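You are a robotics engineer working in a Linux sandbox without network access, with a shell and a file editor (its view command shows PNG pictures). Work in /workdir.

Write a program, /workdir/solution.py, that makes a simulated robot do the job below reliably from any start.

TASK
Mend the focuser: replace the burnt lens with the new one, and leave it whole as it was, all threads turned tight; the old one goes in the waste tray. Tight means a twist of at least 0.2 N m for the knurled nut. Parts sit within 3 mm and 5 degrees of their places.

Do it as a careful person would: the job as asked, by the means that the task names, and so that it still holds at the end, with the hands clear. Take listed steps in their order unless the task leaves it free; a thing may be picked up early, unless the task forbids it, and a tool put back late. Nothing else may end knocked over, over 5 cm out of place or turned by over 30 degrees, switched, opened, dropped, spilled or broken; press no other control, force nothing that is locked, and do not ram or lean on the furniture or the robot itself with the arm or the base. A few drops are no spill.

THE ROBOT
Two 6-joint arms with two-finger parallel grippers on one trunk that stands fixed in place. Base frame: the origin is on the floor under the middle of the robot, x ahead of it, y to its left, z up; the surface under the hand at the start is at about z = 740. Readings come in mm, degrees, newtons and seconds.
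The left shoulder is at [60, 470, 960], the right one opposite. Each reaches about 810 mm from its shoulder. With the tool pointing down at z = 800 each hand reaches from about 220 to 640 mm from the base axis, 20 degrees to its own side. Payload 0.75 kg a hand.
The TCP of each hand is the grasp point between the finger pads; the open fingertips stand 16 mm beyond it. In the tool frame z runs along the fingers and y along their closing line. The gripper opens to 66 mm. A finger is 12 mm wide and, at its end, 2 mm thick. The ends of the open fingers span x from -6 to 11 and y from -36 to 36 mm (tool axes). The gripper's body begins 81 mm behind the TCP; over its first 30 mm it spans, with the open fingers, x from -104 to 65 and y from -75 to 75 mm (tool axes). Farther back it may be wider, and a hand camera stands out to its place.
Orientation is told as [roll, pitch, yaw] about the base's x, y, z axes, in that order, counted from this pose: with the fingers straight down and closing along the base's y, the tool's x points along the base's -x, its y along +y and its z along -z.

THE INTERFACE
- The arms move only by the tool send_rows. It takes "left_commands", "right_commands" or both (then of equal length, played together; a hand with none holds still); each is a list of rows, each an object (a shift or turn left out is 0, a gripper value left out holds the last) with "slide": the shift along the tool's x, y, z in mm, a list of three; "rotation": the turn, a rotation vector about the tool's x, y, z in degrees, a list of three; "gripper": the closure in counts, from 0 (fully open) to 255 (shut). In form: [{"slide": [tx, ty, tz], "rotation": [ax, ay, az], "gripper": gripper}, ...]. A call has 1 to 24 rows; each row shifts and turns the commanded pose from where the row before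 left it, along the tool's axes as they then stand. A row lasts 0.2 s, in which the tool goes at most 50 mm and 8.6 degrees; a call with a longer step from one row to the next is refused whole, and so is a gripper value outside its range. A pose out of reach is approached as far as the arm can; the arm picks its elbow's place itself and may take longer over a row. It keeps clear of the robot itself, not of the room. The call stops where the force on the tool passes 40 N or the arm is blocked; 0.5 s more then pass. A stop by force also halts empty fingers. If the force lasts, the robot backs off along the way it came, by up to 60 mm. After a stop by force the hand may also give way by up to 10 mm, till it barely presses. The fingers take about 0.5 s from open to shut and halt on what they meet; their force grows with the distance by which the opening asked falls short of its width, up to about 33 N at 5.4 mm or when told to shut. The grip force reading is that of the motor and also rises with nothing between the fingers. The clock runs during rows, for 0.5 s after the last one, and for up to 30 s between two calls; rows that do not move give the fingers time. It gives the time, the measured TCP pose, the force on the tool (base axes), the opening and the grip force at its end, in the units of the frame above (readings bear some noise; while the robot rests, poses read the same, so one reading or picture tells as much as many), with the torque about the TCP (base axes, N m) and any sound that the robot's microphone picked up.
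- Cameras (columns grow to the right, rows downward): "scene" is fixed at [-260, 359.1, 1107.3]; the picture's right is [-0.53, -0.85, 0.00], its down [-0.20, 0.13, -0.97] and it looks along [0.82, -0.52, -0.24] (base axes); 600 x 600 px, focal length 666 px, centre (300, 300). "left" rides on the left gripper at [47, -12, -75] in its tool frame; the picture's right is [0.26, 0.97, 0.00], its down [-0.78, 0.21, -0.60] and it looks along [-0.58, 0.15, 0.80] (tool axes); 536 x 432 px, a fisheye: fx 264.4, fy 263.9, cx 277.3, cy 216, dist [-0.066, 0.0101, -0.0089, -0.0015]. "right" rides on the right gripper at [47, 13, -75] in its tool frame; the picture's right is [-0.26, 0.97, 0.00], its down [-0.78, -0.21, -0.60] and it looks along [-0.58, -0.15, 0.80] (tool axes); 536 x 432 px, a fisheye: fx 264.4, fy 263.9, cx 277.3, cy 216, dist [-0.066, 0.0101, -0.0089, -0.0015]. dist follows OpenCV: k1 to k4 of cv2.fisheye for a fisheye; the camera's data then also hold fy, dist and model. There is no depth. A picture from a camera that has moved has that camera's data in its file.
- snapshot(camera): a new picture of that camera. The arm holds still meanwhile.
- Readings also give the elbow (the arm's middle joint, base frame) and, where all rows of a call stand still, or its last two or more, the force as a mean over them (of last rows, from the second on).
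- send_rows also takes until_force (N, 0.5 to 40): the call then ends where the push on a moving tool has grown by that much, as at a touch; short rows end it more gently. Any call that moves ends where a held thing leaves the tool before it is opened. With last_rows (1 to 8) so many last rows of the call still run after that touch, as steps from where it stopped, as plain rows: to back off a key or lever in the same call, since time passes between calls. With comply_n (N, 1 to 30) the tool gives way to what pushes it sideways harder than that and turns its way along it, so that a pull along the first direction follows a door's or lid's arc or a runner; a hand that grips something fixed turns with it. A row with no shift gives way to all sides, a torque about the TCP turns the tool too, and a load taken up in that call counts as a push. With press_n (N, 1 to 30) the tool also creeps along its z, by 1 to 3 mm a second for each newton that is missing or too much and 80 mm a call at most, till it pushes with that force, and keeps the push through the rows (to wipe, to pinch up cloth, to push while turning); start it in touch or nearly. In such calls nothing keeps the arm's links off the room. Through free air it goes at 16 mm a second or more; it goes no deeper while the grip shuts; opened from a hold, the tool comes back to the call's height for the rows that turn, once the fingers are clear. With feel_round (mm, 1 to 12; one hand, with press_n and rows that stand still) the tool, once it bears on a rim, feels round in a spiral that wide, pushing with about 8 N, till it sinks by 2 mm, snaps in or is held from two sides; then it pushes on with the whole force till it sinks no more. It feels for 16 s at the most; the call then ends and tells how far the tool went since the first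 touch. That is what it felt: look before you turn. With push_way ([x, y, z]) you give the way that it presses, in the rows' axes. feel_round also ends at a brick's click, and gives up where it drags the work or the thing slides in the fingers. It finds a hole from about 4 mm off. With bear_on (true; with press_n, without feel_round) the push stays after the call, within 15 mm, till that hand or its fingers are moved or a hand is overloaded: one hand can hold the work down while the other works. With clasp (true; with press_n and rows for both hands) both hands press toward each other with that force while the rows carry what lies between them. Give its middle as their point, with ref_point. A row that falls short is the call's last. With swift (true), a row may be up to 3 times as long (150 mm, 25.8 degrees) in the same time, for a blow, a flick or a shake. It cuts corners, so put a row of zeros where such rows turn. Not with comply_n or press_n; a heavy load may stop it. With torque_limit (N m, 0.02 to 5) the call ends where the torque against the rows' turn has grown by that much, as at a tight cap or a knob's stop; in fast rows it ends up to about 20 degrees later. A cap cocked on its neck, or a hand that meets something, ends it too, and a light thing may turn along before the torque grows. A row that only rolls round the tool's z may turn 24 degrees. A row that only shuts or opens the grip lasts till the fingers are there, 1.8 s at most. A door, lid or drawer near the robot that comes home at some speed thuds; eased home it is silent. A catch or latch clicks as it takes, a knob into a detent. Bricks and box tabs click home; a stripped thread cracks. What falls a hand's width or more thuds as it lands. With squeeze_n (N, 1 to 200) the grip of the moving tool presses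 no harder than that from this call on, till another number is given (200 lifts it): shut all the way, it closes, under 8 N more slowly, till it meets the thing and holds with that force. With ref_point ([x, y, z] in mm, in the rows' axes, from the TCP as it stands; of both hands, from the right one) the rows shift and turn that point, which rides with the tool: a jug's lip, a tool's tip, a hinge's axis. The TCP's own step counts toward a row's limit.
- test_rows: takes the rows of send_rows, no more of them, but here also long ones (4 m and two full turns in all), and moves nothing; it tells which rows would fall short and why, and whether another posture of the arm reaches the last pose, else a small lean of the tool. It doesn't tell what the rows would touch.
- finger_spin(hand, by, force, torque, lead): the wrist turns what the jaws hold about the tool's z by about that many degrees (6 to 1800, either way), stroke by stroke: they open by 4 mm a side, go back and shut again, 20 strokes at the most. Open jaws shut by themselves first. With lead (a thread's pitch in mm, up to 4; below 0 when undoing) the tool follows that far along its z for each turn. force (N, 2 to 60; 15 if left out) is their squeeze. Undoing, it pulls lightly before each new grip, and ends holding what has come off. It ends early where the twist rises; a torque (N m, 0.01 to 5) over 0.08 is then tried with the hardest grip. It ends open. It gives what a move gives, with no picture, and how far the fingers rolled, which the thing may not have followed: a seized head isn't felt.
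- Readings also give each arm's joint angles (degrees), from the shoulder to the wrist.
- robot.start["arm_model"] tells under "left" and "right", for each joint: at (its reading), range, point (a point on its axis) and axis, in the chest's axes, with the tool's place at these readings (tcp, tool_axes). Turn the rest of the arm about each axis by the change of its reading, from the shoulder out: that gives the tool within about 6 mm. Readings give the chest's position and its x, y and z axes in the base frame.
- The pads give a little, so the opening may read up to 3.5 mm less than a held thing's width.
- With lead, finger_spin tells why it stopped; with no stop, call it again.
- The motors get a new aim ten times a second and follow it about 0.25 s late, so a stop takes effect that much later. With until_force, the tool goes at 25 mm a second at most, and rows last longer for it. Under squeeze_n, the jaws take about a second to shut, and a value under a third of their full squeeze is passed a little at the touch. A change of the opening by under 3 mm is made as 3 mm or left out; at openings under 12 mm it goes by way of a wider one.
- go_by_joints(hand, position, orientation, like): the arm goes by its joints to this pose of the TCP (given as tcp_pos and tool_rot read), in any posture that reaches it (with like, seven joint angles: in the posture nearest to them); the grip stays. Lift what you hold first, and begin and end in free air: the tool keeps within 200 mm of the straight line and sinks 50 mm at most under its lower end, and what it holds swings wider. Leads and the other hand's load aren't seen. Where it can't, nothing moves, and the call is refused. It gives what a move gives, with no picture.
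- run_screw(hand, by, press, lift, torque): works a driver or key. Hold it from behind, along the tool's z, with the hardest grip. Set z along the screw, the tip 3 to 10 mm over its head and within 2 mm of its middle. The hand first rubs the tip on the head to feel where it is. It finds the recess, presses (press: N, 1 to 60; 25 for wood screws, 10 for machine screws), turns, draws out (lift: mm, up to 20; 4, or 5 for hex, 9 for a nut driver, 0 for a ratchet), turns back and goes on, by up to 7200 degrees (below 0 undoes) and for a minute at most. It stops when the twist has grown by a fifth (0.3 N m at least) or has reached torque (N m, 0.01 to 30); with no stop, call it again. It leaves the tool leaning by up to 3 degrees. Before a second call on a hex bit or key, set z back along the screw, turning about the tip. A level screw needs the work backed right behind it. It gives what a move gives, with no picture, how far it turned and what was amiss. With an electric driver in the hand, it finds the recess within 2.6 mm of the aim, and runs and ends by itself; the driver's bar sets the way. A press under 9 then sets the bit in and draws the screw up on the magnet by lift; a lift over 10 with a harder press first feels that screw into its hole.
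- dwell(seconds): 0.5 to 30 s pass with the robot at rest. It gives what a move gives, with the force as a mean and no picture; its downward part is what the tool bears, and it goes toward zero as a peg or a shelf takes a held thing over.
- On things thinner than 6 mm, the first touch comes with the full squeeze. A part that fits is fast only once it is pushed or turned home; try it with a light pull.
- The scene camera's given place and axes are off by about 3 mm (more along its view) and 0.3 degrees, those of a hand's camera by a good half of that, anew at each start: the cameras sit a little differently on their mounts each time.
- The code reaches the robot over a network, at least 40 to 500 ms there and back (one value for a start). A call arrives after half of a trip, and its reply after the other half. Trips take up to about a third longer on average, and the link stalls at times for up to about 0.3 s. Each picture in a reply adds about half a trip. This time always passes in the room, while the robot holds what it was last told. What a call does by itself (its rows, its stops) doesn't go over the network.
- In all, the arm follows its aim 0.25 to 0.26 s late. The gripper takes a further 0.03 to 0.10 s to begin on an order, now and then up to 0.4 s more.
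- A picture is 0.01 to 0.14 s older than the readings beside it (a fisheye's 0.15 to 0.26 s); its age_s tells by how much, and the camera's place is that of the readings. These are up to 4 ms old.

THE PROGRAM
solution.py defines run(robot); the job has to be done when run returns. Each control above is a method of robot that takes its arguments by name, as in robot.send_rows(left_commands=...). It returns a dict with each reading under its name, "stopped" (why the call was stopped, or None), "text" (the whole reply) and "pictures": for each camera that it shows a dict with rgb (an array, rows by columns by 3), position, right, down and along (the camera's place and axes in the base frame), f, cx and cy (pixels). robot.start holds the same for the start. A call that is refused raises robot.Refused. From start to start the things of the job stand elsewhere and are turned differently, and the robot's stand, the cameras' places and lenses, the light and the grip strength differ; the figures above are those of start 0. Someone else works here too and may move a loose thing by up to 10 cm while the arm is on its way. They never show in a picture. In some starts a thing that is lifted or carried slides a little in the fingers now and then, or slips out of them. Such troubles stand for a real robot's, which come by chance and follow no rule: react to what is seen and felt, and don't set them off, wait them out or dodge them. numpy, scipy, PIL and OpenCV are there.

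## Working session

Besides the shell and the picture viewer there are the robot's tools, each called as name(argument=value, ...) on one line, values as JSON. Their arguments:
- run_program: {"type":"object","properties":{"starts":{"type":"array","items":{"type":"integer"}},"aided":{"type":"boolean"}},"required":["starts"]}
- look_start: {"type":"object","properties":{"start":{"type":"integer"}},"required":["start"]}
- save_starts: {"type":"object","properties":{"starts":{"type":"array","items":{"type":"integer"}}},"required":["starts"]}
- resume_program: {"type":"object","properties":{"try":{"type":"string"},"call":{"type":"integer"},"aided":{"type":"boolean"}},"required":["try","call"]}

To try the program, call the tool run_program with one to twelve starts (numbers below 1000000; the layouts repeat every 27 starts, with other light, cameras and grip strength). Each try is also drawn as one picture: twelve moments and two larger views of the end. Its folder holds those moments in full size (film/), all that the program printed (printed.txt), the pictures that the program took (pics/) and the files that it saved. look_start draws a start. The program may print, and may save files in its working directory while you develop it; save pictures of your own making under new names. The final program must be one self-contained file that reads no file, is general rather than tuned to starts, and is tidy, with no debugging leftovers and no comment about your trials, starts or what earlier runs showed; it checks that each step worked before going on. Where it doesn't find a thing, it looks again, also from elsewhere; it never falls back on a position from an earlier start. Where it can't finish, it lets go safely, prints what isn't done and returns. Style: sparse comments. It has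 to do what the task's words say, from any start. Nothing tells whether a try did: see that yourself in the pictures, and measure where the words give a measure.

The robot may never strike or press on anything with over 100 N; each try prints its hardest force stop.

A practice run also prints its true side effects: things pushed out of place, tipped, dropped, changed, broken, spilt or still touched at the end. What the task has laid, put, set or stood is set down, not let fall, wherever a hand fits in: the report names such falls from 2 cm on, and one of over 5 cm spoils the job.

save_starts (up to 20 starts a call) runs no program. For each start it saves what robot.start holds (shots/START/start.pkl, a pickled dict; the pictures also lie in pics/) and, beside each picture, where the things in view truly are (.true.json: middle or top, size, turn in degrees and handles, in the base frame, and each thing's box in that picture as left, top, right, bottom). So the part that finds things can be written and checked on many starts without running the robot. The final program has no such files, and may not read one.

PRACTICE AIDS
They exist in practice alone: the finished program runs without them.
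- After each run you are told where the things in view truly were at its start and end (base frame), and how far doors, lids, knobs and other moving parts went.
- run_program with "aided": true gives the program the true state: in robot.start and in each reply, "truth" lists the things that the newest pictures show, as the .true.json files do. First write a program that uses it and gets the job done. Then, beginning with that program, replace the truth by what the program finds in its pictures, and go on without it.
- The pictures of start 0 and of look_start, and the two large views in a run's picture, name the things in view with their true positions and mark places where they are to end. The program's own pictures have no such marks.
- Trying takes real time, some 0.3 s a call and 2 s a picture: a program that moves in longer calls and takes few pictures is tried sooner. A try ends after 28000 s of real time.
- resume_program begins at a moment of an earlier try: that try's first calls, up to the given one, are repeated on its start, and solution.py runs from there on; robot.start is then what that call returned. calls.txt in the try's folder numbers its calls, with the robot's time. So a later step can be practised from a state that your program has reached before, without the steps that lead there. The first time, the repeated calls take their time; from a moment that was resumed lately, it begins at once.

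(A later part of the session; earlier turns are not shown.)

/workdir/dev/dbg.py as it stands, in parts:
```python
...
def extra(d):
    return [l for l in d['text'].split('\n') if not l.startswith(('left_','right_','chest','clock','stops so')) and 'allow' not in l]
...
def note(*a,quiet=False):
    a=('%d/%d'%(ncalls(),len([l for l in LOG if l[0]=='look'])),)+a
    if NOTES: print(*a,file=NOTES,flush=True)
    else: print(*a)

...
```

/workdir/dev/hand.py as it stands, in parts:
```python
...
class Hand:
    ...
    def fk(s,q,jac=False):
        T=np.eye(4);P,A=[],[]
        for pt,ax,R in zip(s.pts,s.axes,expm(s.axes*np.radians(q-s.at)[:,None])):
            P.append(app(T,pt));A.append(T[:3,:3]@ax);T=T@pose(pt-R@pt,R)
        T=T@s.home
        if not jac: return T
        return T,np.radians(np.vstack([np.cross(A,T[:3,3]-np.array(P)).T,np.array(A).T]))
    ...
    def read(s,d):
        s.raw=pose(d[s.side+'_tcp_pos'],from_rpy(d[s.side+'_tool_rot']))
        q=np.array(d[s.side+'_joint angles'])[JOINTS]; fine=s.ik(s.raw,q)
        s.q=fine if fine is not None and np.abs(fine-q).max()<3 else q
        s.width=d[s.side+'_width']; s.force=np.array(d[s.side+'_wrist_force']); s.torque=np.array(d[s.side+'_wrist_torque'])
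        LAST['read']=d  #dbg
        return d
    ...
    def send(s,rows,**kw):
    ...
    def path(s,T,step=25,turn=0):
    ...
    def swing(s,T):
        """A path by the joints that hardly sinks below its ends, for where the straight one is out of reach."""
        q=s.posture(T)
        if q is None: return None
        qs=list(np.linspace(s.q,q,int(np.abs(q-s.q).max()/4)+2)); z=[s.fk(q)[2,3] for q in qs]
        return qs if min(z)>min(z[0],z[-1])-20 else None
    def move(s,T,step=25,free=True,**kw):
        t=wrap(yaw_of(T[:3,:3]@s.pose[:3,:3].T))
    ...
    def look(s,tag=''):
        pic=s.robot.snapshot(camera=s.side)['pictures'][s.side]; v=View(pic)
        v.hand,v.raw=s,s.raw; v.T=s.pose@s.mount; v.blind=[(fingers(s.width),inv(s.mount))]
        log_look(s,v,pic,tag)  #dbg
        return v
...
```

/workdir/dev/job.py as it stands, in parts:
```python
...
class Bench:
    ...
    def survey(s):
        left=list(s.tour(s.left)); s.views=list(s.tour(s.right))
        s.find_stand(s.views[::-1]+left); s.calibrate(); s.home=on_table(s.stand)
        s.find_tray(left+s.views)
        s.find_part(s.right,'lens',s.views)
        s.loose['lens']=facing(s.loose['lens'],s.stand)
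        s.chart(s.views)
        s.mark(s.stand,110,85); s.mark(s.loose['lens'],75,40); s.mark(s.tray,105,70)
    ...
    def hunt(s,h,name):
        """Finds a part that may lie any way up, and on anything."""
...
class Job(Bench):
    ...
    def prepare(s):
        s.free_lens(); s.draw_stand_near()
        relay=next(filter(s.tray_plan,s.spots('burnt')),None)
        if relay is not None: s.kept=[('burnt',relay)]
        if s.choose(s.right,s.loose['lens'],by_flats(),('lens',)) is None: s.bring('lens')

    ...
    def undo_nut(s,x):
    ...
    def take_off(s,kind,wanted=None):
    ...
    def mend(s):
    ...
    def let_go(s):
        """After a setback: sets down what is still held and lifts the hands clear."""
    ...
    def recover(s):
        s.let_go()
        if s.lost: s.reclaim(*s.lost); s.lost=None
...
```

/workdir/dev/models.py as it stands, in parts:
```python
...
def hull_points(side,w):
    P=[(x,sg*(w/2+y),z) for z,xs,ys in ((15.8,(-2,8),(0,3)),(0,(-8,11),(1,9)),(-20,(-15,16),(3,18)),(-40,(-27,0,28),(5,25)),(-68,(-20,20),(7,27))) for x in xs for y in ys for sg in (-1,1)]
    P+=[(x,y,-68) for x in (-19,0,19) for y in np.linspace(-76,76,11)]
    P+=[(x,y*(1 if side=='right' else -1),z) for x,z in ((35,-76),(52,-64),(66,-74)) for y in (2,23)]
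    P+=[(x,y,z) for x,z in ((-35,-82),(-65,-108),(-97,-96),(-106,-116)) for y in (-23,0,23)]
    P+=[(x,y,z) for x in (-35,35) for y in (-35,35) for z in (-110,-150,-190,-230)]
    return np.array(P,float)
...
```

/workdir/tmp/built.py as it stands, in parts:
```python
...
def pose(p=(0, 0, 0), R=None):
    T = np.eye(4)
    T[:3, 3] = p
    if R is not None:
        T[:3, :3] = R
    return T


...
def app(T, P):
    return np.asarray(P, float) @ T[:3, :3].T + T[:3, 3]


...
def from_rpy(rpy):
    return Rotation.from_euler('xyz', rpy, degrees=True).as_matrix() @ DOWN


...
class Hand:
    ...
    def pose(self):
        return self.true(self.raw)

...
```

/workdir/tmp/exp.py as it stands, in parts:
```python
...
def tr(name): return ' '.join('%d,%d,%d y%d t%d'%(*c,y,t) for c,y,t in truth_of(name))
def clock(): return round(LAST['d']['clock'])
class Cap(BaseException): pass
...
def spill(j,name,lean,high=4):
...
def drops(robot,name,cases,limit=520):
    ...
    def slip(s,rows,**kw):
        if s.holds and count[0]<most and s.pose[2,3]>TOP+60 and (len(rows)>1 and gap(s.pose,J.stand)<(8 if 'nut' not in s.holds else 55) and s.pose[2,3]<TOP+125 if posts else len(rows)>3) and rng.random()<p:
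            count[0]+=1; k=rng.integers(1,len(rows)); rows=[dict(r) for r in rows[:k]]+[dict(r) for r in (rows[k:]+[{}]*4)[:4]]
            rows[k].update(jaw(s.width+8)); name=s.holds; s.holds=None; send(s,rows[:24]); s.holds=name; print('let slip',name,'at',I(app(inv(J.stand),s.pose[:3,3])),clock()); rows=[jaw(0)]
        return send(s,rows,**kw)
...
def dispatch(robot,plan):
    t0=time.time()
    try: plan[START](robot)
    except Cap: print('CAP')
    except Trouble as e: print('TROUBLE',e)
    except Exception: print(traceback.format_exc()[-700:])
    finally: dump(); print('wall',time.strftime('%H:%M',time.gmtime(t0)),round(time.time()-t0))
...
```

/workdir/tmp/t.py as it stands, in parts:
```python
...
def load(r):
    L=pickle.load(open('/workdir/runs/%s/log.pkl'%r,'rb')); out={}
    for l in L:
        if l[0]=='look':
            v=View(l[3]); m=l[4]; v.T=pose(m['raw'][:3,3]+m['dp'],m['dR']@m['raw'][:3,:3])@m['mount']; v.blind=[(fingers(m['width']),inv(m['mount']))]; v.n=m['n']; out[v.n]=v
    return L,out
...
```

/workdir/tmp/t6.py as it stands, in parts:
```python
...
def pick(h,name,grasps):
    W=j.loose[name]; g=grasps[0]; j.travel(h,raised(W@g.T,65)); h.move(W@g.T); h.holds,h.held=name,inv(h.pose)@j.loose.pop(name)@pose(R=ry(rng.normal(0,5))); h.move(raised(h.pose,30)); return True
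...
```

```bash
cd /workdir; python3 - <<'E'
p='dev/hand.py'; s=open(p).read()
a="""        qs=list(np.linspace(s.q,q,int(np.abs(q-s.q).max()/4)+2)); z=[s.fk(q)[2,3] for q in qs]
        return qs if min(z)>min(z[0],z[-1])-20 else None
"""
b="""        for bow in (0,3,6,10,15):
            qs=np.linspace(s.q,q,int(np.abs(q-s.q).max()/4)+2); qs[:,1]-=bow*np.sin(np.linspace(0,np.pi,len(qs)))
            z=[s.fk(step)[2,3] for step in qs]
            if min(z)>min(z[0],z[-1])-20: return list(qs)
"""
assert s.count(a)==1; open(p,'w').write(s.replace(a,b))
E
(python3 tmp/t6.py 1 60 x > tmp/f1.txt 2>&1 &) ; python3 tmp/t6.py 3 60 x > tmp/f2.txt 2>&1; sleep 6; cat tmp/f1.txt tmp/f2.txt; grep -h "spill 70" runs/05[0-3]_*/printed.txt | cut -c1-200
cat >> tmp/exp.py <<'E'
def capped(robot,limit,troubles=2):
    j=Job(robot); slip=j.slip_on
    def told(h,seat,depth):
        name=h.holds; t=clock()
        try: slip(h,seat,depth)
        finally: print('slip_on',name,clock()-t,'s',flush=True)
    j.slip_on=told; n=0
    while clock_or0()<limit and n<troubles:
        try:
            if n: j.recover()
            j.mend(); print('mended'); return
        except Trouble as e: print('Setback',e); note('TROUBLE',e); n+=1
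def clock_or0(): return clock() if 'd' in LAST else 0
def unload_case(robot,name):
    j=Job(robot); j.survey(); j.prepare(); j.kept=[]; h=j.right
    if name!='lens': j.undo_nut(1); j.undo_nut(-1); j.take_off('white')
    land=j.turn_over; count=[0]
    def once(h,name,g):
        count[0]+=1
        if count[0]==1 and j.pick(h,name,[g]):
            j.let_go(); h.look(); h.send([{}]); print('[unloaded',tr(name),h.holds,j.lost and j.lost[1],end='] '); j.lost=None; j.hunt(h,name)
        else: land(h,name,g)
    j.turn_over=once; spill(j,name,70)
E
cat > solution.py <<'E'
import sys;sys.path[:0]=['/workdir/dev','/workdir/tmp']
from exp import *
D=lambda name,cases,limit=520:(lambda r:drops(r,name,cases,limit))
plan={126853:lambda r:capped(r,900,2),
 26:D('white',[(70,),(70,)],560),6:D('white',[(70,),(70,)],560),22:D('white',[(70,),(70,)],560),
 23:lambda r:unload_case(r,'lens'),4:lambda r:unload_case(r,'lens'),14:lambda r:unload_case(r,'white')}
def run(robot): dispatch(robot,plan)
E
```

```text
Counter({('let go', None): 37, (np.str_('white'), 'staged'): 18, (np.str_('red'), 'staged'): 18, (np.str_('white'), 'ok'): 17, (np.str_('red'), 'ok'): 11, (np.str_('red'), 'the cover glass cannot be'): 1})
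Counter({('let go', None): 18, (np.str_('white'), 'ok'): 16, (np.str_('red'), 'staged'): 13, (np.str_('red'), 'ok'): 13, (np.str_('white'), 'staged'): 5})
spill 70 fell 343,-220,748 y-76 t180 -> now 347,-281,748 y97 t0 thinks [ 347 -278  747] 0 98 s
spill 70 fell 370,-376,748 y-97 t180 -> now 364,-317,748 y85 t0 thinks [ 365 -315  747] 0 120 s
spill 70 fell 314,-258,754 y116 t138 -> now 422,-364,755 y107 t0 thinks [ 423 -365  747] 0 290 s
```

run_program(starts=[126853,26,6,22,23,4,14], aided=true)

```text
start 126853: the program ran to its end; ended at 950 s after 688 calls; force stops 0; side effects: lh window is still touched; picture: runs/059_start126853/film.png
truly, at the start (base frame, mm): service stand middle [484.0, -212.0, 797.0], turned -39.0 degrees; collimator middle [484.0, -212.0, 766.0], turned -39.0 degrees; spacer block middle [484.0, -212.0, 785.0], turned -39.0 degrees; lens middle [623.0, -283.0, 748.0], turned -72.0 degrees; cover glass middle [484.0, -212.0, 820.0], turned -39.0 degrees; nozzle plate middle [484.0, -212.0, 843.0], turned -39.0 degrees; knurled nut middle [448.0, -183.0, 847.0], turned -39.0 degrees; knurled nut middle [520.0, -241.0, 847.0], turned -39.0 degrees; burnt lens middle [484.0, -212.0, 804.0], turned -39.0 degrees; waste tray top [510.0, 180.0, 744.0], turned -90.0 degrees; cylinder barrel middle [245.0, 240.0, 765.0], turned -81.0 degrees; waste tray middle [510.0, 180.0, 755.0], turned -90.0 degrees
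truly, at the end (base frame, mm): service stand middle [484.0, -212.0, 797.0], turned -39.0 degrees; collimator middle [483.0, -212.0, 766.0], turned -39.0 degrees; spacer block middle [483.0, -212.0, 785.0], turned -39.0 degrees; lens middle [483.0, -212.0, 804.0], turned -39.0 degrees; cover glass middle [485.0, -217.0, 871.0], turned -39.0 degrees; nozzle plate middle [348.0, -256.0, 755.0], turned 126.0 degrees; knurled nut middle [406.0, -332.0, 747.0], turned 174.0 degrees; knurled nut middle [451.0, -332.0, 747.0], turned -176.0 degrees; burnt lens middle [346.0, -138.0, 748.0], turned 140.0 degrees; waste tray top [510.0, 180.0, 744.0], turned -90.0 degrees; cylinder barrel middle [245.0, 240.0, 765.0], turned -81.0 degrees; leaflet middle [838.0, -130.0, 873.0], turned -93.0 degrees; waste tray middle [510.0, 180.0, 755.0], turned -90.0 degrees
slip_on lens 141 s
Setback the new lens does not go onto the posts
slip_on lens 62 s
slip_on red 138 s
Setback the cover glass does not go onto the posts
wall 13:38 1066

start 26: the program ran to its end; ended at 935 s after 485 calls; force stops 0; side effects: none; picture: runs/059_start26/film.png
truly, at the start (base frame, mm): service stand middle [373.0, -84.0, 797.0], turned -15.0 degrees; collimator middle [373.0, -84.0, 766.0], turned -15.0 degrees; spacer block middle [373.0, -84.0, 785.0], turned -15.0 degrees; lens middle [499.0, -144.0, 748.0], turned -56.0 degrees; cover glass middle [373.0, -84.0, 820.0], turned -15.0 degrees; nozzle plate middle [373.0, -84.0, 843.0], turned -15.0 degrees; knurled nut middle [329.0, -72.0, 847.0], turned -15.0 degrees; knurled nut middle [418.0, -96.0, 847.0], turned -15.0 degrees; burnt lens middle [373.0, -84.0, 804.0], turned -15.0 degrees; waste tray top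 [492.0, 181.0, 744.0], turned 40.0 degrees; waste tray middle [492.0, 181.0, 755.0], turned 40.0 degrees; cylinder barrel middle [245.0, 390.0, 765.0], turned -81.0 degrees; leaflet middle [754.0, 158.0, 873.0], turned -89.0 degrees
truly, at the end (base frame, mm): service stand middle [343.0, -161.0, 797.0], turned -14.0 degrees; collimator middle [343.0, -161.0, 766.0], turned -14.0 degrees; spacer block middle [343.0, -161.0, 785.0], turned -14.0 degrees; lens middle [499.0, -144.0, 748.0], turned -56.0 degrees; cover glass middle [343.0, -161.0, 820.0], turned -14.0 degrees; nozzle plate middle [411.0, -317.0, 755.0], turned -96.0 degrees; knurled nut middle [344.0, -285.0, 747.0], turned -151.0 degrees; burnt lens middle [343.0, -161.0, 804.0], turned -14.0 degrees; waste tray top [492.0, 181.0, 744.0], turned 40.0 degrees; cylinder barrel middle [245.0, 390.0, 765.0], turned -81.0 degrees; waste tray middle [492.0, 181.0, 755.0], turned 40.0 degrees
spill 70 fell 296,-362,754 y-78 t138 -> TROUBLE the nozzle plate cannot be gripped where it lies; now 411,-317,755 y-96 t0 thinks [ 411 -318  747] 0 483 s
wall 13:38 1181

start 6: the program ran to its end; ended at 767 s after 413 calls; force stops 0; side effects: none; picture: runs/059_start6/film.png
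truly, at the start (base frame, mm): service stand middle [529.0, -147.0, 797.0], turned -133.0 degrees; collimator middle [529.0, -147.0, 766.0], turned -133.0 degrees; spacer block middle [529.0, -147.0, 785.0], turned -133.0 degrees; lens middle [514.0, -348.0, 748.0], turned -88.0 degrees; cover glass middle [529.0, -147.0, 820.0], turned -133.0 degrees; nozzle plate middle [529.0, -147.0, 843.0], turned -133.0 degrees; knurled nut middle [561.0, -114.0, 847.0], turned -133.0 degrees; knurled nut middle [498.0, -181.0, 847.0], turned -133.0 degrees; burnt lens middle [529.0, -147.0, 804.0], turned -133.0 degrees; waste tray top [510.0, 180.0, 744.0], turned -90.0 degrees; cylinder barrel middle [245.0, 240.0, 765.0], turned -81.0 degrees; waste tray middle [510.0, 180.0, 755.0], turned -90.0 degrees
truly, at the end (base frame, mm): service stand middle [475.0, -177.0, 797.0], turned -135.0 degrees; collimator middle [475.0, -177.0, 766.0], turned -135.0 degrees; spacer block middle [475.0, -177.0, 785.0], turned -135.0 degrees; lens middle [514.0, -348.0, 748.0], turned -88.0 degrees; cover glass middle [475.0, -177.0, 820.0], turned -135.0 degrees; nozzle plate middle [374.0, -304.0, 755.0], turned 118.0 degrees; knurled nut middle [371.0, -102.0, 747.0], turned 107.0 degrees; knurled nut middle [336.0, -184.0, 747.0], turned 157.0 degrees; burnt lens middle [475.0, -177.0, 804.0], turned -135.0 degrees; waste tray top [510.0, 180.0, 744.0], turned -90.0 degrees; cylinder barrel middle [245.0, 240.0, 765.0], turned -81.0 degrees; leaflet middle [770.0, -168.0, 873.0], turned -88.0 degrees; waste tray middle [510.0, 180.0, 755.0], turned -90.0 degrees
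spill 70 fell 340,-216,754 y112 t138 -> now 374,-304,755 y118 t0 thinks [ 375 -307  747] 0 264 s
wall 13:38 1015

start 22: the program ran to its end; ended at 924 s after 465 calls; force stops 0; side effects: none; picture: runs/059_start22/film.png
truly, at the start (base frame, mm): service stand middle [450.0, -100.0, 797.0], turned -90.0 degrees; collimator middle [450.0, -99.0, 766.0], turned -90.0 degrees; spacer block middle [450.0, -99.0, 785.0], turned -90.0 degrees; lens middle [512.0, -298.0, 748.0], turned -62.0 degrees; cover glass middle [450.0, -99.0, 820.0], turned -90.0 degrees; nozzle plate middle [450.0, -99.0, 843.0], turned -90.0 degrees; knurled nut middle [450.0, -54.0, 847.0], turned -90.0 degrees; knurled nut middle [450.0, -146.0, 847.0], turned -90.0 degrees; burnt lens middle [450.0, -99.0, 804.0], turned -90.0 degrees; waste tray top [510.0, 280.0, 744.0], turned -90.0 degrees; cylinder barrel middle [245.0, 340.0, 765.0], turned -81.0 degrees; waste tray middle [510.0, 280.0, 755.0], turned -90.0 degrees
truly, at the end (base frame, mm): service stand middle [432.0, -116.0, 797.0], turned -85.0 degrees; collimator middle [432.0, -116.0, 766.0], turned -85.0 degrees; spacer block middle [432.0, -116.0, 785.0], turned -85.0 degrees; lens middle [512.0, -298.0, 748.0], turned -62.0 degrees; cover glass middle [432.0, -116.0, 820.0], turned -85.0 degrees; nozzle plate middle [291.0, -25.0, 754.0], turned -85.0 degrees; knurled nut middle [312.0, -117.0, 747.0], turned 154.0 degrees; knurled nut middle [300.0, -162.0, 747.0], turned 163.0 degrees; burnt lens middle [432.0, -116.0, 804.0], turned -85.0 degrees; waste tray top [510.0, 280.0, 744.0], turned -90.0 degrees; waste tray middle [510.0, 280.0, 755.0], turned -90.0 degrees; cylinder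 barrel middle [245.0, 340.0, 765.0], turned -81.0 degrees; leaflet middle [770.0, 137.0, 873.0], turned -80.0 degrees
spill 70 fell 295,-226,754 y156 t138 -> TROUBLE the nozzle plate cannot be gripped where it lies; TROUBLE the nozzle plate cannot be found; TROUBLE the nozzle plate cannot be gripped where it lies; CAP
wall 13:38 1207

start 23: the program ran to its end; ended at 339 s after 146 calls; force stops 0; side effects: none; picture: runs/059_start23/film.png
truly, at the start (base frame, mm): service stand middle [463.0, -232.0, 797.0], turned -74.0 degrees; collimator middle [463.0, -232.0, 766.0], turned -74.0 degrees; spacer block middle [463.0, -232.0, 785.0], turned -74.0 degrees; lens middle [584.0, -411.0, 748.0], turned -86.0 degrees; cover glass middle [463.0, -232.0, 820.0], turned -74.0 degrees; nozzle plate middle [463.0, -232.0, 843.0], turned -74.0 degrees; knurled nut middle [451.0, -188.0, 847.0], turned -74.0 degrees; knurled nut middle [476.0, -277.0, 847.0], turned -74.0 degrees; burnt lens middle [463.0, -232.0, 804.0], turned -74.0 degrees; waste tray top [510.0, 180.0, 744.0], turned -90.0 degrees; waste tray middle [510.0, 180.0, 755.0], turned -90.0 degrees; cylinder barrel middle [245.0, 240.0, 765.0], turned -81.0 degrees
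truly, at the end (base frame, mm): service stand middle [463.0, -232.0, 797.0], turned -74.0 degrees; collimator middle [463.0, -232.0, 766.0], turned -74.0 degrees; spacer block middle [463.0, -232.0, 785.0], turned -74.0 degrees; lens middle [350.0, -271.0, 748.0], turned -85.0 degrees; cover glass middle [463.0, -232.0, 820.0], turned -74.0 degrees; nozzle plate middle [463.0, -232.0, 843.0], turned -74.0 degrees; knurled nut middle [451.0, -188.0, 847.0], turned -74.0 degrees; knurled nut middle [476.0, -277.0, 847.0], turned -74.0 degrees; burnt lens middle [463.0, -232.0, 804.0], turned -74.0 degrees; cylinder barrel middle [245.0, 240.0, 765.0], turned -81.0 degrees; waste tray middle [510.0, 180.0, 755.0], turned -90.0 degrees
spill 70 fell 340,-224,748 y-72 t180 -> [unloaded  None lens] now 350,-271,748 y-85 t0 thinks [ 350 -268  747] 0 258 s
wall 13:38 364

start 4: the program ran to its end; ended at 78 s after 46 calls; force stops 0; side effects: none; picture: runs/059_start4/film.png
truly, at the start (base frame, mm): service stand middle [468.0, -157.0, 797.0], turned -120.0 degrees; collimator middle [468.0, -157.0, 766.0], turned -120.0 degrees; spacer block middle [468.0, -157.0, 785.0], turned -120.0 degrees; lens middle [438.0, -326.0, 748.0], turned -88.0 degrees; cover glass middle [468.0, -157.0, 820.0], turned -120.0 degrees; nozzle plate middle [468.0, -157.0, 843.0], turned -120.0 degrees; knurled nut middle [491.0, -117.0, 847.0], turned -120.0 degrees; knurled nut middle [445.0, -197.0, 847.0], turned -120.0 degrees; burnt lens middle [468.0, -157.0, 804.0], turned -120.0 degrees; waste tray top [510.0, 180.0, 744.0], turned -90.0 degrees; cylinder barrel middle [245.0, 240.0, 765.0], turned -81.0 degrees; waste tray middle [510.0, 180.0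, 755.0], turned -90.0 degrees
truly, at the end (base frame, mm): 
TROUBLE a place is out of reach
wall 13:38 81

start 14: the program ran to its end; ended at 1092 s after 559 calls; force stops 101, the hardest at 72 N; side effects: none; picture: runs/059_start14/film.png
truly, at the start (base frame, mm): service stand middle [490.0, -66.0, 797.0], turned -96.0 degrees; collimator middle [490.0, -66.0, 766.0], turned -96.0 degrees; spacer block middle [490.0, -66.0, 785.0], turned -96.0 degrees; lens middle [536.0, -308.0, 748.0], turned -106.0 degrees; cover glass middle [490.0, -66.0, 820.0], turned -96.0 degrees; nozzle plate middle [490.0, -66.0, 843.0], turned -96.0 degrees; knurled nut middle [495.0, -20.0, 847.0], turned -96.0 degrees; knurled nut middle [485.0, -112.0, 847.0], turned -96.0 degrees; burnt lens middle [490.0, -66.0, 804.0], turned -96.0 degrees; waste tray top [610.0, 230.0, 744.0], turned -90.0 degrees; cylinder barrel middle [345.0, 290.0, 765.0], turned -81.0 degrees; waste tray middle [610.0, 230.0, 755.0], turned -90.0 degrees
truly, at the end (base frame, mm): service stand middle [433.0, -124.0, 797.0], turned -99.0 degrees; collimator middle [433.0, -124.0, 766.0], turned -99.0 degrees; spacer block middle [433.0, -124.0, 785.0], turned -99.0 degrees; lens middle [536.0, -308.0, 748.0], turned -106.0 degrees; cover glass middle [433.0, -124.0, 820.0], turned -99.0 degrees; nozzle plate middle [288.0, -131.0, 754.0], turned 114.0 degrees; knurled nut middle [404.0, -254.0, 747.0], turned 124.0 degrees; burnt lens middle [433.0, -124.0, 804.0], turned -99.0 degrees; waste tray top [610.0, 230.0, 744.0], turned -90.0 degrees; cylinder barrel middle [345.0, 290.0, 765.0], turned -81.0 degrees
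spill 70 fell 295,-150,754 y99 t138 -> TROUBLE the nozzle plate cannot be gripped where it lies; TROUBLE the nozzle plate cannot be gripped where it lies; TROUBLE the nozzle plate cannot be found; CAP
wall 13:38 1490
```

```bash
cd /workdir; grep -n "slip on\|seated\|TROUBLE\|calibrated" runs/059_start126853/notes.txt | cut -c1-200; awk '/slip on lens/{c++} c>=1&&c<3' runs/059_start126853/notes.txt | cut -c1-170 | head -40
```

```text
10:23/11 calibrated [ 0.69  2.77 -1.   -0.09 -0.02] [   0.    485.14 -216.22  738.21] [-1.65  0.05] 139.6 23.2
147:334/52 slip on lens [ 0.05  0.11 -4.58] [-0.02 -0.16 -0.09] sunk -0.6 [0.05 0.71] [-1.6 -0.1  4.4] [ 3.29 -0.22 16.58]
153:345/53 slip on lens [ 0.89  0.61 -4.01] [ 0.07 -0.11 -0.28] sunk 0.6 [1.29 0.11] [-2.5 -0.7  5.8] [ 3.23 -0.24 16.62]
158:353/54 slip on lens [-0.15  0.28 -2.99] [-0.02  0.33  0.09] sunk -0.2 [-0.25  0.88] [-0.9  0.3  5.8] [ 3.22 -0.18 16.3 ]
164:364/55 slip on lens [-0.1  -0.03 -3.61] [ 0.06 -0.34 -0.06] sunk 0.9 [-1.2   0.47] [ 3.4  1.3 15. ] [ 3.15 -0.2  16.44]
170:375/56 slip on lens [-0.19  0.28 -4.78] [0.06 0.02 0.1 ] sunk 1.0 [-0.09  0.28] [ 1.6 -0.6 12.1] [ 3.06 -0.19 16.36]
176:384/57 slip on lens [-0.14  0.08 -4.  ] [ 0.07 -0.01  0.13] sunk 1.2 [-0.04 -0.82] [3.3 2.9 6.3] [ 2.9  -0.19 16.25]
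182:395/58 slip on lens [ 0.26  1.   -4.13] [ 0.07 -0.31 -0.04] sunk 0.7 [ 0.06 -0.1 ] [-2.4 -1.7  6.9] [ 2.75 -0.14 16.22]
188:406/59 slip on lens [-1.27 -0.33 -5.25] [-0.23  0.32  0.17] sunk 0.6 [-0.77  0.47] [-1.3 -1.8  5.9] [ 2.78 -0.14 16.24]
193:414/60 slip on lens [ 0.21  0.01 -2.88] [0.04 0.03 0.1 ] sunk 0.5 [0.81 0.51] [-0.3  0.4  6.1] [ 2.71 -0.15 16.25]
198:424/61 slip on lens [ 1.1   0.44 -1.16] [ 0.26 -0.26 -0.1 ] sunk 0.6 [-1.5  -0.46] [1.1 0.9 6.7] [ 2.7  -0.13 16.12]
203:434/62 slip on lens [-0.35 -0.37 -1.33] [-0.12 -0.15 -0.08] sunk 1.8 [-1.65 -0.77] [-1.3 -0.8  9.3] [ 2.67 -0.12 16.2 ]
208:442/63 slip on lens [-0.15 -0.34 -2.4 ] [-0.17  0.21  0.12] sunk 0.7 [0.45 0.16] [-3.2 -1.7  5.5] [ 2.56 -0.06 15.96]
209:443/63 TROUBLE the new lens does not go onto the posts
233:492/71 slip on lens [-1.03 -0.12 -3.26] [-0.24  0.21  0.05] sunk -0.6 [-0.33 -0.12] [2.  0.3 5.4] [ 4.16 -0.29 19.23]
238:502/72 slip on lens [ 1.8   0.29 -1.07] [ 0.14 -0.4  -0.06] sunk -0.2 [-0.2  -0.61] [ 0.1 -0.1  5.7] [ 4.11 -0.32 19.25]
244:513/73 slip on lens [ 0.15 -0.16 -3.7 ] [ 0.32 -0.36  0.03] sunk 0.6 [-0.55 -0.66] [-0.4  0.8 14.7] [ 4.01 -0.32 19.14]
249:520/74 slip on lens [-0.1  -0.1  -3.15] [-0.23  0.18  0.13] sunk -0.2 [0.5 0.5] [-0.8  0.8  6.2] [ 3.84 -0.25 19.19]
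258:531/75 slip on lens [-0.08 -0.22 -3.56] [-0.05 -0.13 -0.  ] sunk 9.7 [ 0.32 -2.22] [3.6 2.1 2. ] [ 3.85 -0.19 19.06]
276:548/75 seated lens 3 [-0.6  -0.4   0.04] [-0.06  0.01  0.  ] [2.4 1.4 8. ]
293:581/82 slip on red [ 0.09 -0.04 -3.7 ] [ 0.24 -0.31 -0.22] sunk 0.7 [0.39 0.16] [ 2.3  1.3 13.7] [ 2.52 -0.27 18.07]
298:591/83 slip on red [ 0.87 -0.86 -2.58] [ 0.19 -0.18 -0.03] sunk -0.4 [-1.43 -2.46] [0.5 1.6 6.3] [ 2.32 -0.25 18.  ]
304:598/84 slip on red [-0.18 -0.27 -5.48] [ 0.    0.07 -0.07] sunk 0.3 [-0.48 -0.17] [1.6 1.7 5.9] [ 2.28 -0.27 18.05]
310:609/85 slip on red [-0.17 -0.18 -3.98] [-0.04 -0.4   0.03] sunk 0.7 [-1.47 -0.28] [ 2.4  1.4 15.1] [ 2.21 -0.25 17.99]
316:620/86 slip on red [ 0.04 -0.53 -4.06] [ 0.13 -0.07 -0.01] sunk 0.9 [-0.46  0.47] [ 1.6  0.9 11.6] [ 2.1  -0.21 17.88]
322:630/87 slip on red [ 0.3   0.17 -3.05] [ 0.09 -0.24 -0.12] sunk 1.2 [-0.7  -0.23] [ 1.9 -1.1 12.4] [ 1.89 -0.19 17.79]
328:639/88 slip on red [-0.11  0.   -2.79] [ 0.03 -0.06  0.36] sunk 1.2 [-0.01 -0.4 ] [ 0.2 -1.5 13. ] [ 1.81 -0.18 17.67]
334:647/89 slip on red [ 0.04  0.22 -4.43] [ 0.08 -0.02  0.07] sunk 0.7 [-0.96 -0.28] [-0.1 -0.1  6.8] [ 1.54 -0.18 17.5 ]
340:658/90 slip on red [ 0.03 -0.32 -4.89] [-0.23  0.17 -0.01] sunk 0.6 [-0.17 -0.52] [2.  1.1 7.5] [ 1.5  -0.19 17.53]
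346:669/91 slip on red [ 0.02  0.39 -3.14] [ 0.11 -0.23  0.11] sunk 1.4 [-1.98 -0.51] [1.4 1.6 6.5] [ 1.41 -0.18 17.48]
351:677/92 slip on red [ 0.36  0.04 -2.17] [ 0.18 -0.36 -0.01] sunk 0.5 [-0.54 -0.76] [1.9 0.2 6. ] [ 1.28 -0.18 17.37]
357:687/93 slip on red [ 0.13  0.13 -3.48] [ 0.23 -0.02 -0.2 ] sunk 1.3 [-0.17 -0.27] [-0.7 -0.7  6.5] [ 1.18 -0.17 17.35]
358:688/93 TROUBLE the cover glass does not go onto the posts
334/52 slip on lens [ 0.05  0.11 -4.58] [-0.02 -0.16 -0.09] sunk -0.6 [0.05 0.71] [-1.6 -0.1  4.4] [ 3.29 -0.22 16.58]
336/53     see held 0.78 [ 484.85 -213.49  860.34] 140.2 tilt [-0.03  0.08] moved [ 0.03 -0.05 -0.04]
336/53     see stand 0.9 [ 483.83 -214.17  738.93] 140.4 tilt [-0.  0.] moved [-0.31 -0.41 -0.06]
343/53     lower 12.5 [2.09 1.01 0.5 ] [ 0.1  -0.4   0.01] [2.7 0.7 1.1]
344/53     lower 9.5 [ 1.19  0.41 -1.9 ] [ 0.02 -0.19  0.12] [0.4 1.1 5.7]
345/53     lower 7.0 [ 1.29  0.11 -3.4 ] [ 0.02 -0.19  0.12] [-2.5 -0.7  5.8]
345/53 slip on lens [ 0.89  0.61 -4.01] [ 0.07 -0.11 -0.28] sunk 0.6 [1.29 0.11] [-2.5 -0.7  5.8] [ 3.23 -0.24 16.62]
347/54     see held 0.82 [ 481.76 -214.68  861.66] 140.5 tilt [-1.17  0.54] moved [0.06 0.03 0.31]
347/54     see stand 0.96 [ 483.69 -214.15  738.85] 140.4 tilt [-0.  0.] moved [-0.14  0.02 -0.08]
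352/54     lower 11.5 [-0.15  0.88  0.2 ] [ 0.06  0.13 -0.12] [0.7 0.5 4.9]
353/54     lower 8.8 [-0.25  0.88 -2.4 ] [ 0.06  0.13 -0.12] [-0.9  0.3  5.8]
```

```bash
cd /workdir; grep -v "    see \|  lower\|  like" runs/059_start14/notes.txt | awk '/fell|hunt white/{f=1} f' | cut -c1-190 | awk '/!/{n++; if(n>8 && n%20) next} {print}' | head -70; echo ----; tail -8 runs/059_start4/notes.txt | cut -c1-200
```

```text
320/49 hunt white 
322/50 hunt white 
324/51 on posts? white 2.52 1.55
324/51 hunt white 0.98 295,-153,758 t137 | 0.98 298,-154,759 t137 | 0.98 295,-155,759 t138 | 0.95 299,-154,756 t137 | 0.75 296,-155,755 t159
326/52 hunted white 0.98 [ 298.56 -153.41  757.24] 138 99 [([295.0, -150.0, 754.0], 99.0, 138)]
331/53    ! ["right hand out of reach, approached as far as the arm can: row 2 (row 2: the arm would meet the robot's body; "]
333/54    ! ["right hand out of reach, approached as far as the arm can: row 1 (row 1: the arm would meet the robot's body; "]
334/54    ! ["right hand out of reach, approached as far as the arm can: row 1 (row 1: the arm would meet the robot's body; "]
335/54    ! ["right hand out of reach, approached as far as the arm can: row 1 (row 1: the arm would meet the robot's body; "]
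336/54    ! ["right hand out of reach, approached as far as the arm can: row 1 (row 1: the arm would meet the robot's body; "]
337/54    ! ["right hand out of reach, approached as far as the arm can: row 1 (row 1: the arm would meet the robot's body; "]
338/54    ! ["right hand out of reach, approached as far as the arm can: row 1 (row 1: the arm would meet the robot's body; "]
339/54    ! ["right hand out of reach, approached as far as the arm can: row 1 (row 1: the arm would meet the robot's body; "]
342/54 missed white [ -1.91   4.59 -39.61] 55.7
359/56 missed white [-8.85 54.79  3.55] 0.0
371/58    ! ['stopped in row 3 (right hand): the force on the tool passed its limit at 56 N (the readings are from after the']
373/59 hunt white 
376/60 hunt white 
379/61 on posts? white 1.11 1.07
379/61 hunt white 0.86 472,54,774 t103 | 0.86 419,-44,792 t43 | 0.83 467,54,769 t43 | 0.81 467,54,768 t41 | 0.81 467,54,769 t45
382/62 hunted white 0.86 [472.33  54.45 774.93] 103 133 [([288.0, -131.0, 754.0], 114.0, 138)]
385/63 spot white [ 315. -210.] 106 seen 0.7 taken 0.05
388/64 spot white [330. -30.] 88 seen 0.21 taken 0.03
388/64 TROUBLE the nozzle plate cannot be gripped where it lies
395/65 hunt white 
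398/66 hunt white 
401/67 on posts? white 1.2 1.18
401/67 hunt white 0.92 408,-52,787 t149 | 0.89 413,-49,799 t98 | 0.89 413,-49,799 t97 | 0.88 416,-49,799 t100 | 0.88 407,-53,785 t154
403/67    ! ['stopped in row 3 (right hand): the force on the tool passed its limit at 48 N (the readings are from after the']
404/68 hunted white 0.97 [410.54 -51.78 790.09] 144 -4 [([288.0, -131.0, 754.0], 114.0, 138)]
407/69 spot white [330. -30.] 88 seen 0.43 taken 0.06
410/70 spot white [ 420. -330.] -9 seen 1.0 taken 0.0
418/72 hunt white 
421/73 hunt white 
424/74 on posts? white 0.11 0.11
424/74 hunt white 0.70 283,-118,760 t137 | 0.68 282,-116,758 t136 | 0.67 289,-123,760 t134 | 0.66 290,-123,760 t131 | 0.66 290,-121,759 t130
427/75 hunted white 0.89 [ 280.97 -126.93  768.64] 139 117 [([288.0, -131.0, 754.0], 114.0, 138)]
430/76 spot white [ 420. -330.] -9 seen 0.83 taken 0.0
434/76    ! ["right hand out of reach, approached as far as the arm can: row 3 (row 3: the arm would meet the robot's body; ", 'stopped in row 3 (right hand): the force on the tool passed it
440/78 missed white [-64.64 131.96  13.58] 0.0
452/80 missed white [-57.16 119.08  15.38] 0.0
464/82 missed white [-53.64 107.71  14.64] 0.0
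469/82    ! ["right hand out of reach, approached as far as the arm can: row 2 (row 2: the arm would meet the robot's body; ", 'stopped in row 3 (right hand): the force on the tool passed it
476/84 missed white [-52.85  92.64  14.79] 0.0
488/86 missed white [-50.41  87.38   0.91] 0.0
490/86 TROUBLE the nozzle plate cannot be gripped where it lies
497/87 hunt white 
500/88 hunt white 
503/89 on posts? white 1.94 1.86
503/89 hunt white 0.36 242,-107,770 t53 | 0.35 241,-122,761 t43 | 0.33 244,-119,761 t45 | 0.33 245,-118,762 t44 | 0.32 243,-119,761 t45
504/89    ! ['stopped in row 3 (right hand): the force on the tool passed its limit at 57 N (the readings are from after the']
506/90 on posts? white 1.95 1.81
506/90 hunt white 0.36 241,-121,761 t43 | 0.36 244,-105,773 t48 | 0.36 241,-121,760 t44 | 0.35 242,-121,760 t45 | 0.35 242,-121,761 t44
509/91 on posts? white 1.92 1.79
509/91 hunt white 0.47 259,-104,765 t161 | 0.40 257,-112,773 t113 | 0.37 256,-113,772 t112 | 0.36 255,-113,770 t111 | 0.34 252,-118,766 t44
513/92 hunted white 0.49 [ 260.6 -102.6  768.3] 160 160 [([288.0, -131.0, 754.0], 114.0, 138)]
516/93 on posts? white 1.76 1.7
516/93 hunt white 0.42 260,-102,768 t163 | 0.39 294,-206,766 t171 | 0.39 261,-104,767 t160 | 0.38 257,-107,767 t162 | 0.38 298,-206,768 t165
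520/94 hunted white 0.45 [ 262.54 -103.25  770.91] 158 160 [([288.0, -131.0, 754.0], 114.0, 138)]
523/95 on posts? white 1.63 1.63
523/95 hunt white 0.44 285,-193,759 t22 | 0.44 287,-194,759 t158 | 0.43 290,-196,759 t158 | 0.40 290,-195,760 t160 | 0.40 285,-195,758 t165
527/96 hunted white 0.61 [ 288.34 -194.68  759.57] 22 73 [([288.0, -131.0, 754.0], 114.0, 138)]
531/97 spot white [ 420. -330.] -9 seen 0.0 taken 0.0
537/98    ! ['right hand out of reach, approached as far as the arm can: row 10 (row 10: the arm is stretched; short by 15.0']
538/99 hunt white 
540/100 hunt white 
544/101 on posts? white 0.0 0.0
544/101 hunt white 
547/102 on posts? white 0.0 0.0
547/102 hunt white 
----
31/13     see lens 0.56 [ 441.2  -327.76  737.67] 90.3 tilt [-0.37  1.12] moved [-1.21  1.58 -0.37]
31/13     like 0.81
33/13     lower 7.5 [-0.47 -0.63  0.  ] [0.22 0.11 0.07] [-4.1 -0.9  2. ]
34/13     lower 4.5 [-0.07 -0.33  0.4 ] [0.22 0.04 0.01] [-4.8 -0.7  2.7]
35/13     lower 1.1 [ 0.13 -0.63  0.3 ] [-0.08  0.18 -0.16] [-6.3  1.   3.9]
36/13     lower 0 [-0.27 -0.53 -0.8 ] [-0.28  0.1  -0.22] [-9.4 -2.   6.7]
37/13 picked lens [-1.17 -0.63 -0.4 ] 47.4
39/14     see held 0.52 [ 443.3  -327.48  769.19] 90.7 tilt [-0.8   0.44] moved [1.27 0.24 1.33]
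```

```bash
cd /workdir; echo "runs with 'would meet':"; grep -c "would meet" runs/0[3-5][0-9]_*/notes.txt | grep -v ":0" | tr '\n' ' '; echo; echo "other reach notes:"; grep -h "out of reach, appro" runs/0[4-5][0-9]_*/notes.txt | sed 's/.*(row [0-9]*: //' | cut -c1-28 | sort | uniq -c
cat > tmp/t7.py <<'E'
import sys,glob;sys.path[:0]=['/workdir/dev']
from job import *
for r in sys.argv[1:]:
    try: L=pickle.load(open(r+'/log.pkl','rb'))
    except Exception: continue
    n=0; shown=0
    for l in L:
        if l[0] in('rows','look'): n+=1
        if l[0]=='rows' and ('would meet' in l[2]['text'] or l[2]['stopped'] and 'force' in l[2]['stopped']) and shown<int(os.environ.get('N',4)):
            d=l[2]; sd=l[1]; T=pose(d[sd+'_tcp_pos'],from_rpy(d[sd+'_tool_rot'])); H=app(T,hull_points(sd,60)); k=np.hypot(*H[:,:2].T).argmin(); shown+=1
            print(r[-12:],n,sd,'tcp',I(T[:3,3]),'z',T[:3,2],'wrist',I(app(T,[0,0,-200])),'elbow',I(d[sd+'_elbow']),'q',I(d[sd+'_joint angles']),'near',I(H[k]),'F',I(d[sd+'_wrist_force']))
            if shown<3: print('     ',[e[:330] for e in extra(d)])
E
N=16 python3 tmp/t7.py runs/059_start14; N=1 python3 tmp/t7.py $(grep -l "would meet" runs/0[3-5][0-9]_*/notes.txt | grep -v 059_start14 | xargs -n1 dirname) | cut -c1-330
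```

```text
runs with 'would meet':
runs/054_start2/notes.txt:25 runs/055_start2/notes.txt:24 runs/059_start14/notes.txt:50 
other reach notes:
      6 joint 2 at its end (1 is at 
      3 joint 2, 4 at its end (1 is 
      9 joint 4 at its end (1 is at 
      2 joint 5 at its end (1 is at 
     10 joint 6 at its end (1 is at 
      2 the arm can't take that pose
      7 the arm is stretched; short 
     99 the arm would meet the robot
/059_start14 310 right tcp [ 315 -195  818] z [ 0.3  -0.92 -0.27] wrist [256 -11 872] elbow [ 171 -211 1079] q [ 67  56   0  78 -42 110 -30] near [212  14 846] F [0 0 3]
      ['stopped in row 7 (right hand): the force on the tool passed its limit at 40 N (the readings are from after the stop); the commanded pose is now the measured one']
/059_start14 331 right tcp [ 289 -148  812] z [ 0.58  0.07 -0.81] wrist [ 173 -161  975] elbow [ 115 -321 1222] q [ 70  20   0 125 -64  35  22] near [ 121 -136  977] F [0 0 3]
      ["right hand out of reach, approached as far as the arm can: row 2 (row 2: the arm would meet the robot's body; short by 8.0 mm and 1.0 degrees)"]
/059_start14 333 right tcp [ 288 -147  812] z [ 0.58  0.07 -0.81] wrist [ 172 -161  974] elbow [ 114 -321 1221] q [ 70  20   0 125 -65  35  22] near [ 120 -136  976] F [ 0 -1  2]
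/059_start14 334 right tcp [ 288 -147  812] z [ 0.58  0.07 -0.81] wrist [ 172 -161  974] elbow [ 114 -320 1221] q [ 70  20   0 125 -65  35  22] near [ 120 -136  976] F [0 0 2]
/059_start14 335 right tcp [ 288 -147  812] z [ 0.58  0.07 -0.81] wrist [ 172 -161  974] elbow [ 114 -320 1221] q [ 70  20   0 125 -65  35  22] near [ 120 -136  976] F [0 0 3]
/059_start14 336 right tcp [ 288 -147  812] z [ 0.58  0.07 -0.81] wrist [ 172 -161  974] elbow [ 114 -320 1221] q [ 70  20   0 125 -65  35  22] near [ 120 -136  976] F [-2 -1  2]
/059_start14 337 right tcp [ 288 -147  812] z [ 0.58  0.07 -0.81] wrist [ 172 -161  974] elbow [ 114 -320 1221] q [ 70  20   0 125 -65  35  22] near [ 120 -136  976] F [-1 -1  1]
/059_start14 338 right tcp [ 288 -147  811] z [ 0.58  0.07 -0.81] wrist [ 172 -161  974] elbow [ 114 -320 1221] q [ 70  20   0 125 -65  35  22] near [ 120 -136  976] F [-1 -1  2]
/059_start14 339 right tcp [ 288 -147  811] z [ 0.58  0.07 -0.81] wrist [ 172 -161  974] elbow [ 114 -320 1221] q [ 70  20   0 125 -65  35  22] near [ 120 -136  976] F [-1 -1  2]
/059_start14 340 right tcp [ 287 -145  811] z [ 0.57  0.08 -0.81] wrist [ 172 -161  974] elbow [ 114 -320 1221] q [ 70  20   0 125 -65  35  22] near [ 120 -136  976] F [-1  2  3]
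/059_start14 341 right tcp [ 287 -145  811] z [ 0.57  0.08 -0.81] wrist [ 172 -161  974] elbow [ 114 -320 1221] q [ 70  20   0 125 -65  35  22] near [ 120 -136  976] F [0 1 2]
/059_start14 342 right tcp [ 287 -146  810] z [ 0.57  0.08 -0.82] wrist [ 172 -161  974] elbow [ 114 -320 1221] q [ 70  20   0 125 -65  35  22] near [ 120 -136  976] F [-1  1  3]
/059_start14 352 right tcp [ 294 -201  770] z [ 0.48 -0.02 -0.88] wrist [ 197 -197  945] elbow [ 137 -316 1213] q [ 63  23   0 130 -64  30  21] near [ 147 -168  951] F [-5 -2 11]
/059_start14 353 right tcp [ 293 -201  770] z [ 0.48 -0.02 -0.88] wrist [ 197 -197  945] elbow [ 137 -316 1213] q [ 63  23   0 131 -64  29  21] near [ 147 -169  951] F [-5 -6 18]
/059_start14 354 right tcp [ 293 -201  770] z [ 0.48 -0.02 -0.88] wrist [ 197 -197  945] elbow [ 137 -317 1213] q [ 63  23   0 131 -64  29  21] near [ 146 -169  951] F [-5 -5 17]
/059_start14 355 right tcp [ 293 -201  770] z [ 0.48 -0.02 -0.88] wrist [ 197 -197  945] elbow [ 137 -317 1213] q [ 63  23   0 131 -64  29  21] near [ 146 -169  951] F [-5 -5 16]
s/054_start2 204 right tcp [ 319 -108  828] z [ 0.59 -0.27 -0.76] wrist [201 -54 981] elbow [ 129 -267 1178] q [ 71  33   0  98 -46  63 -56] near [145 -66 980] F [1 3 2]
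      ["right hand out of reach, approached as far as the arm can: row 4 (row 4: the arm would meet the robot's body; short by 4.0 mm and 0.0 degrees)"]
s/055_start2 194 right tcp [ 303 -115  842] z [ 0.52  0.53 -0.67] wrist [ 200 -221  977] elbow [ 125 -354 1235] q [  61   15    0  135 -145   20  -20] near [ 206 -104  877] F [1 2 2]
      ["right hand out of reach, approached as far as the arm can: row 4 (row 4: the arm would meet the robot's body; short by 21.0 mm and 0.0 degrees)"]
```

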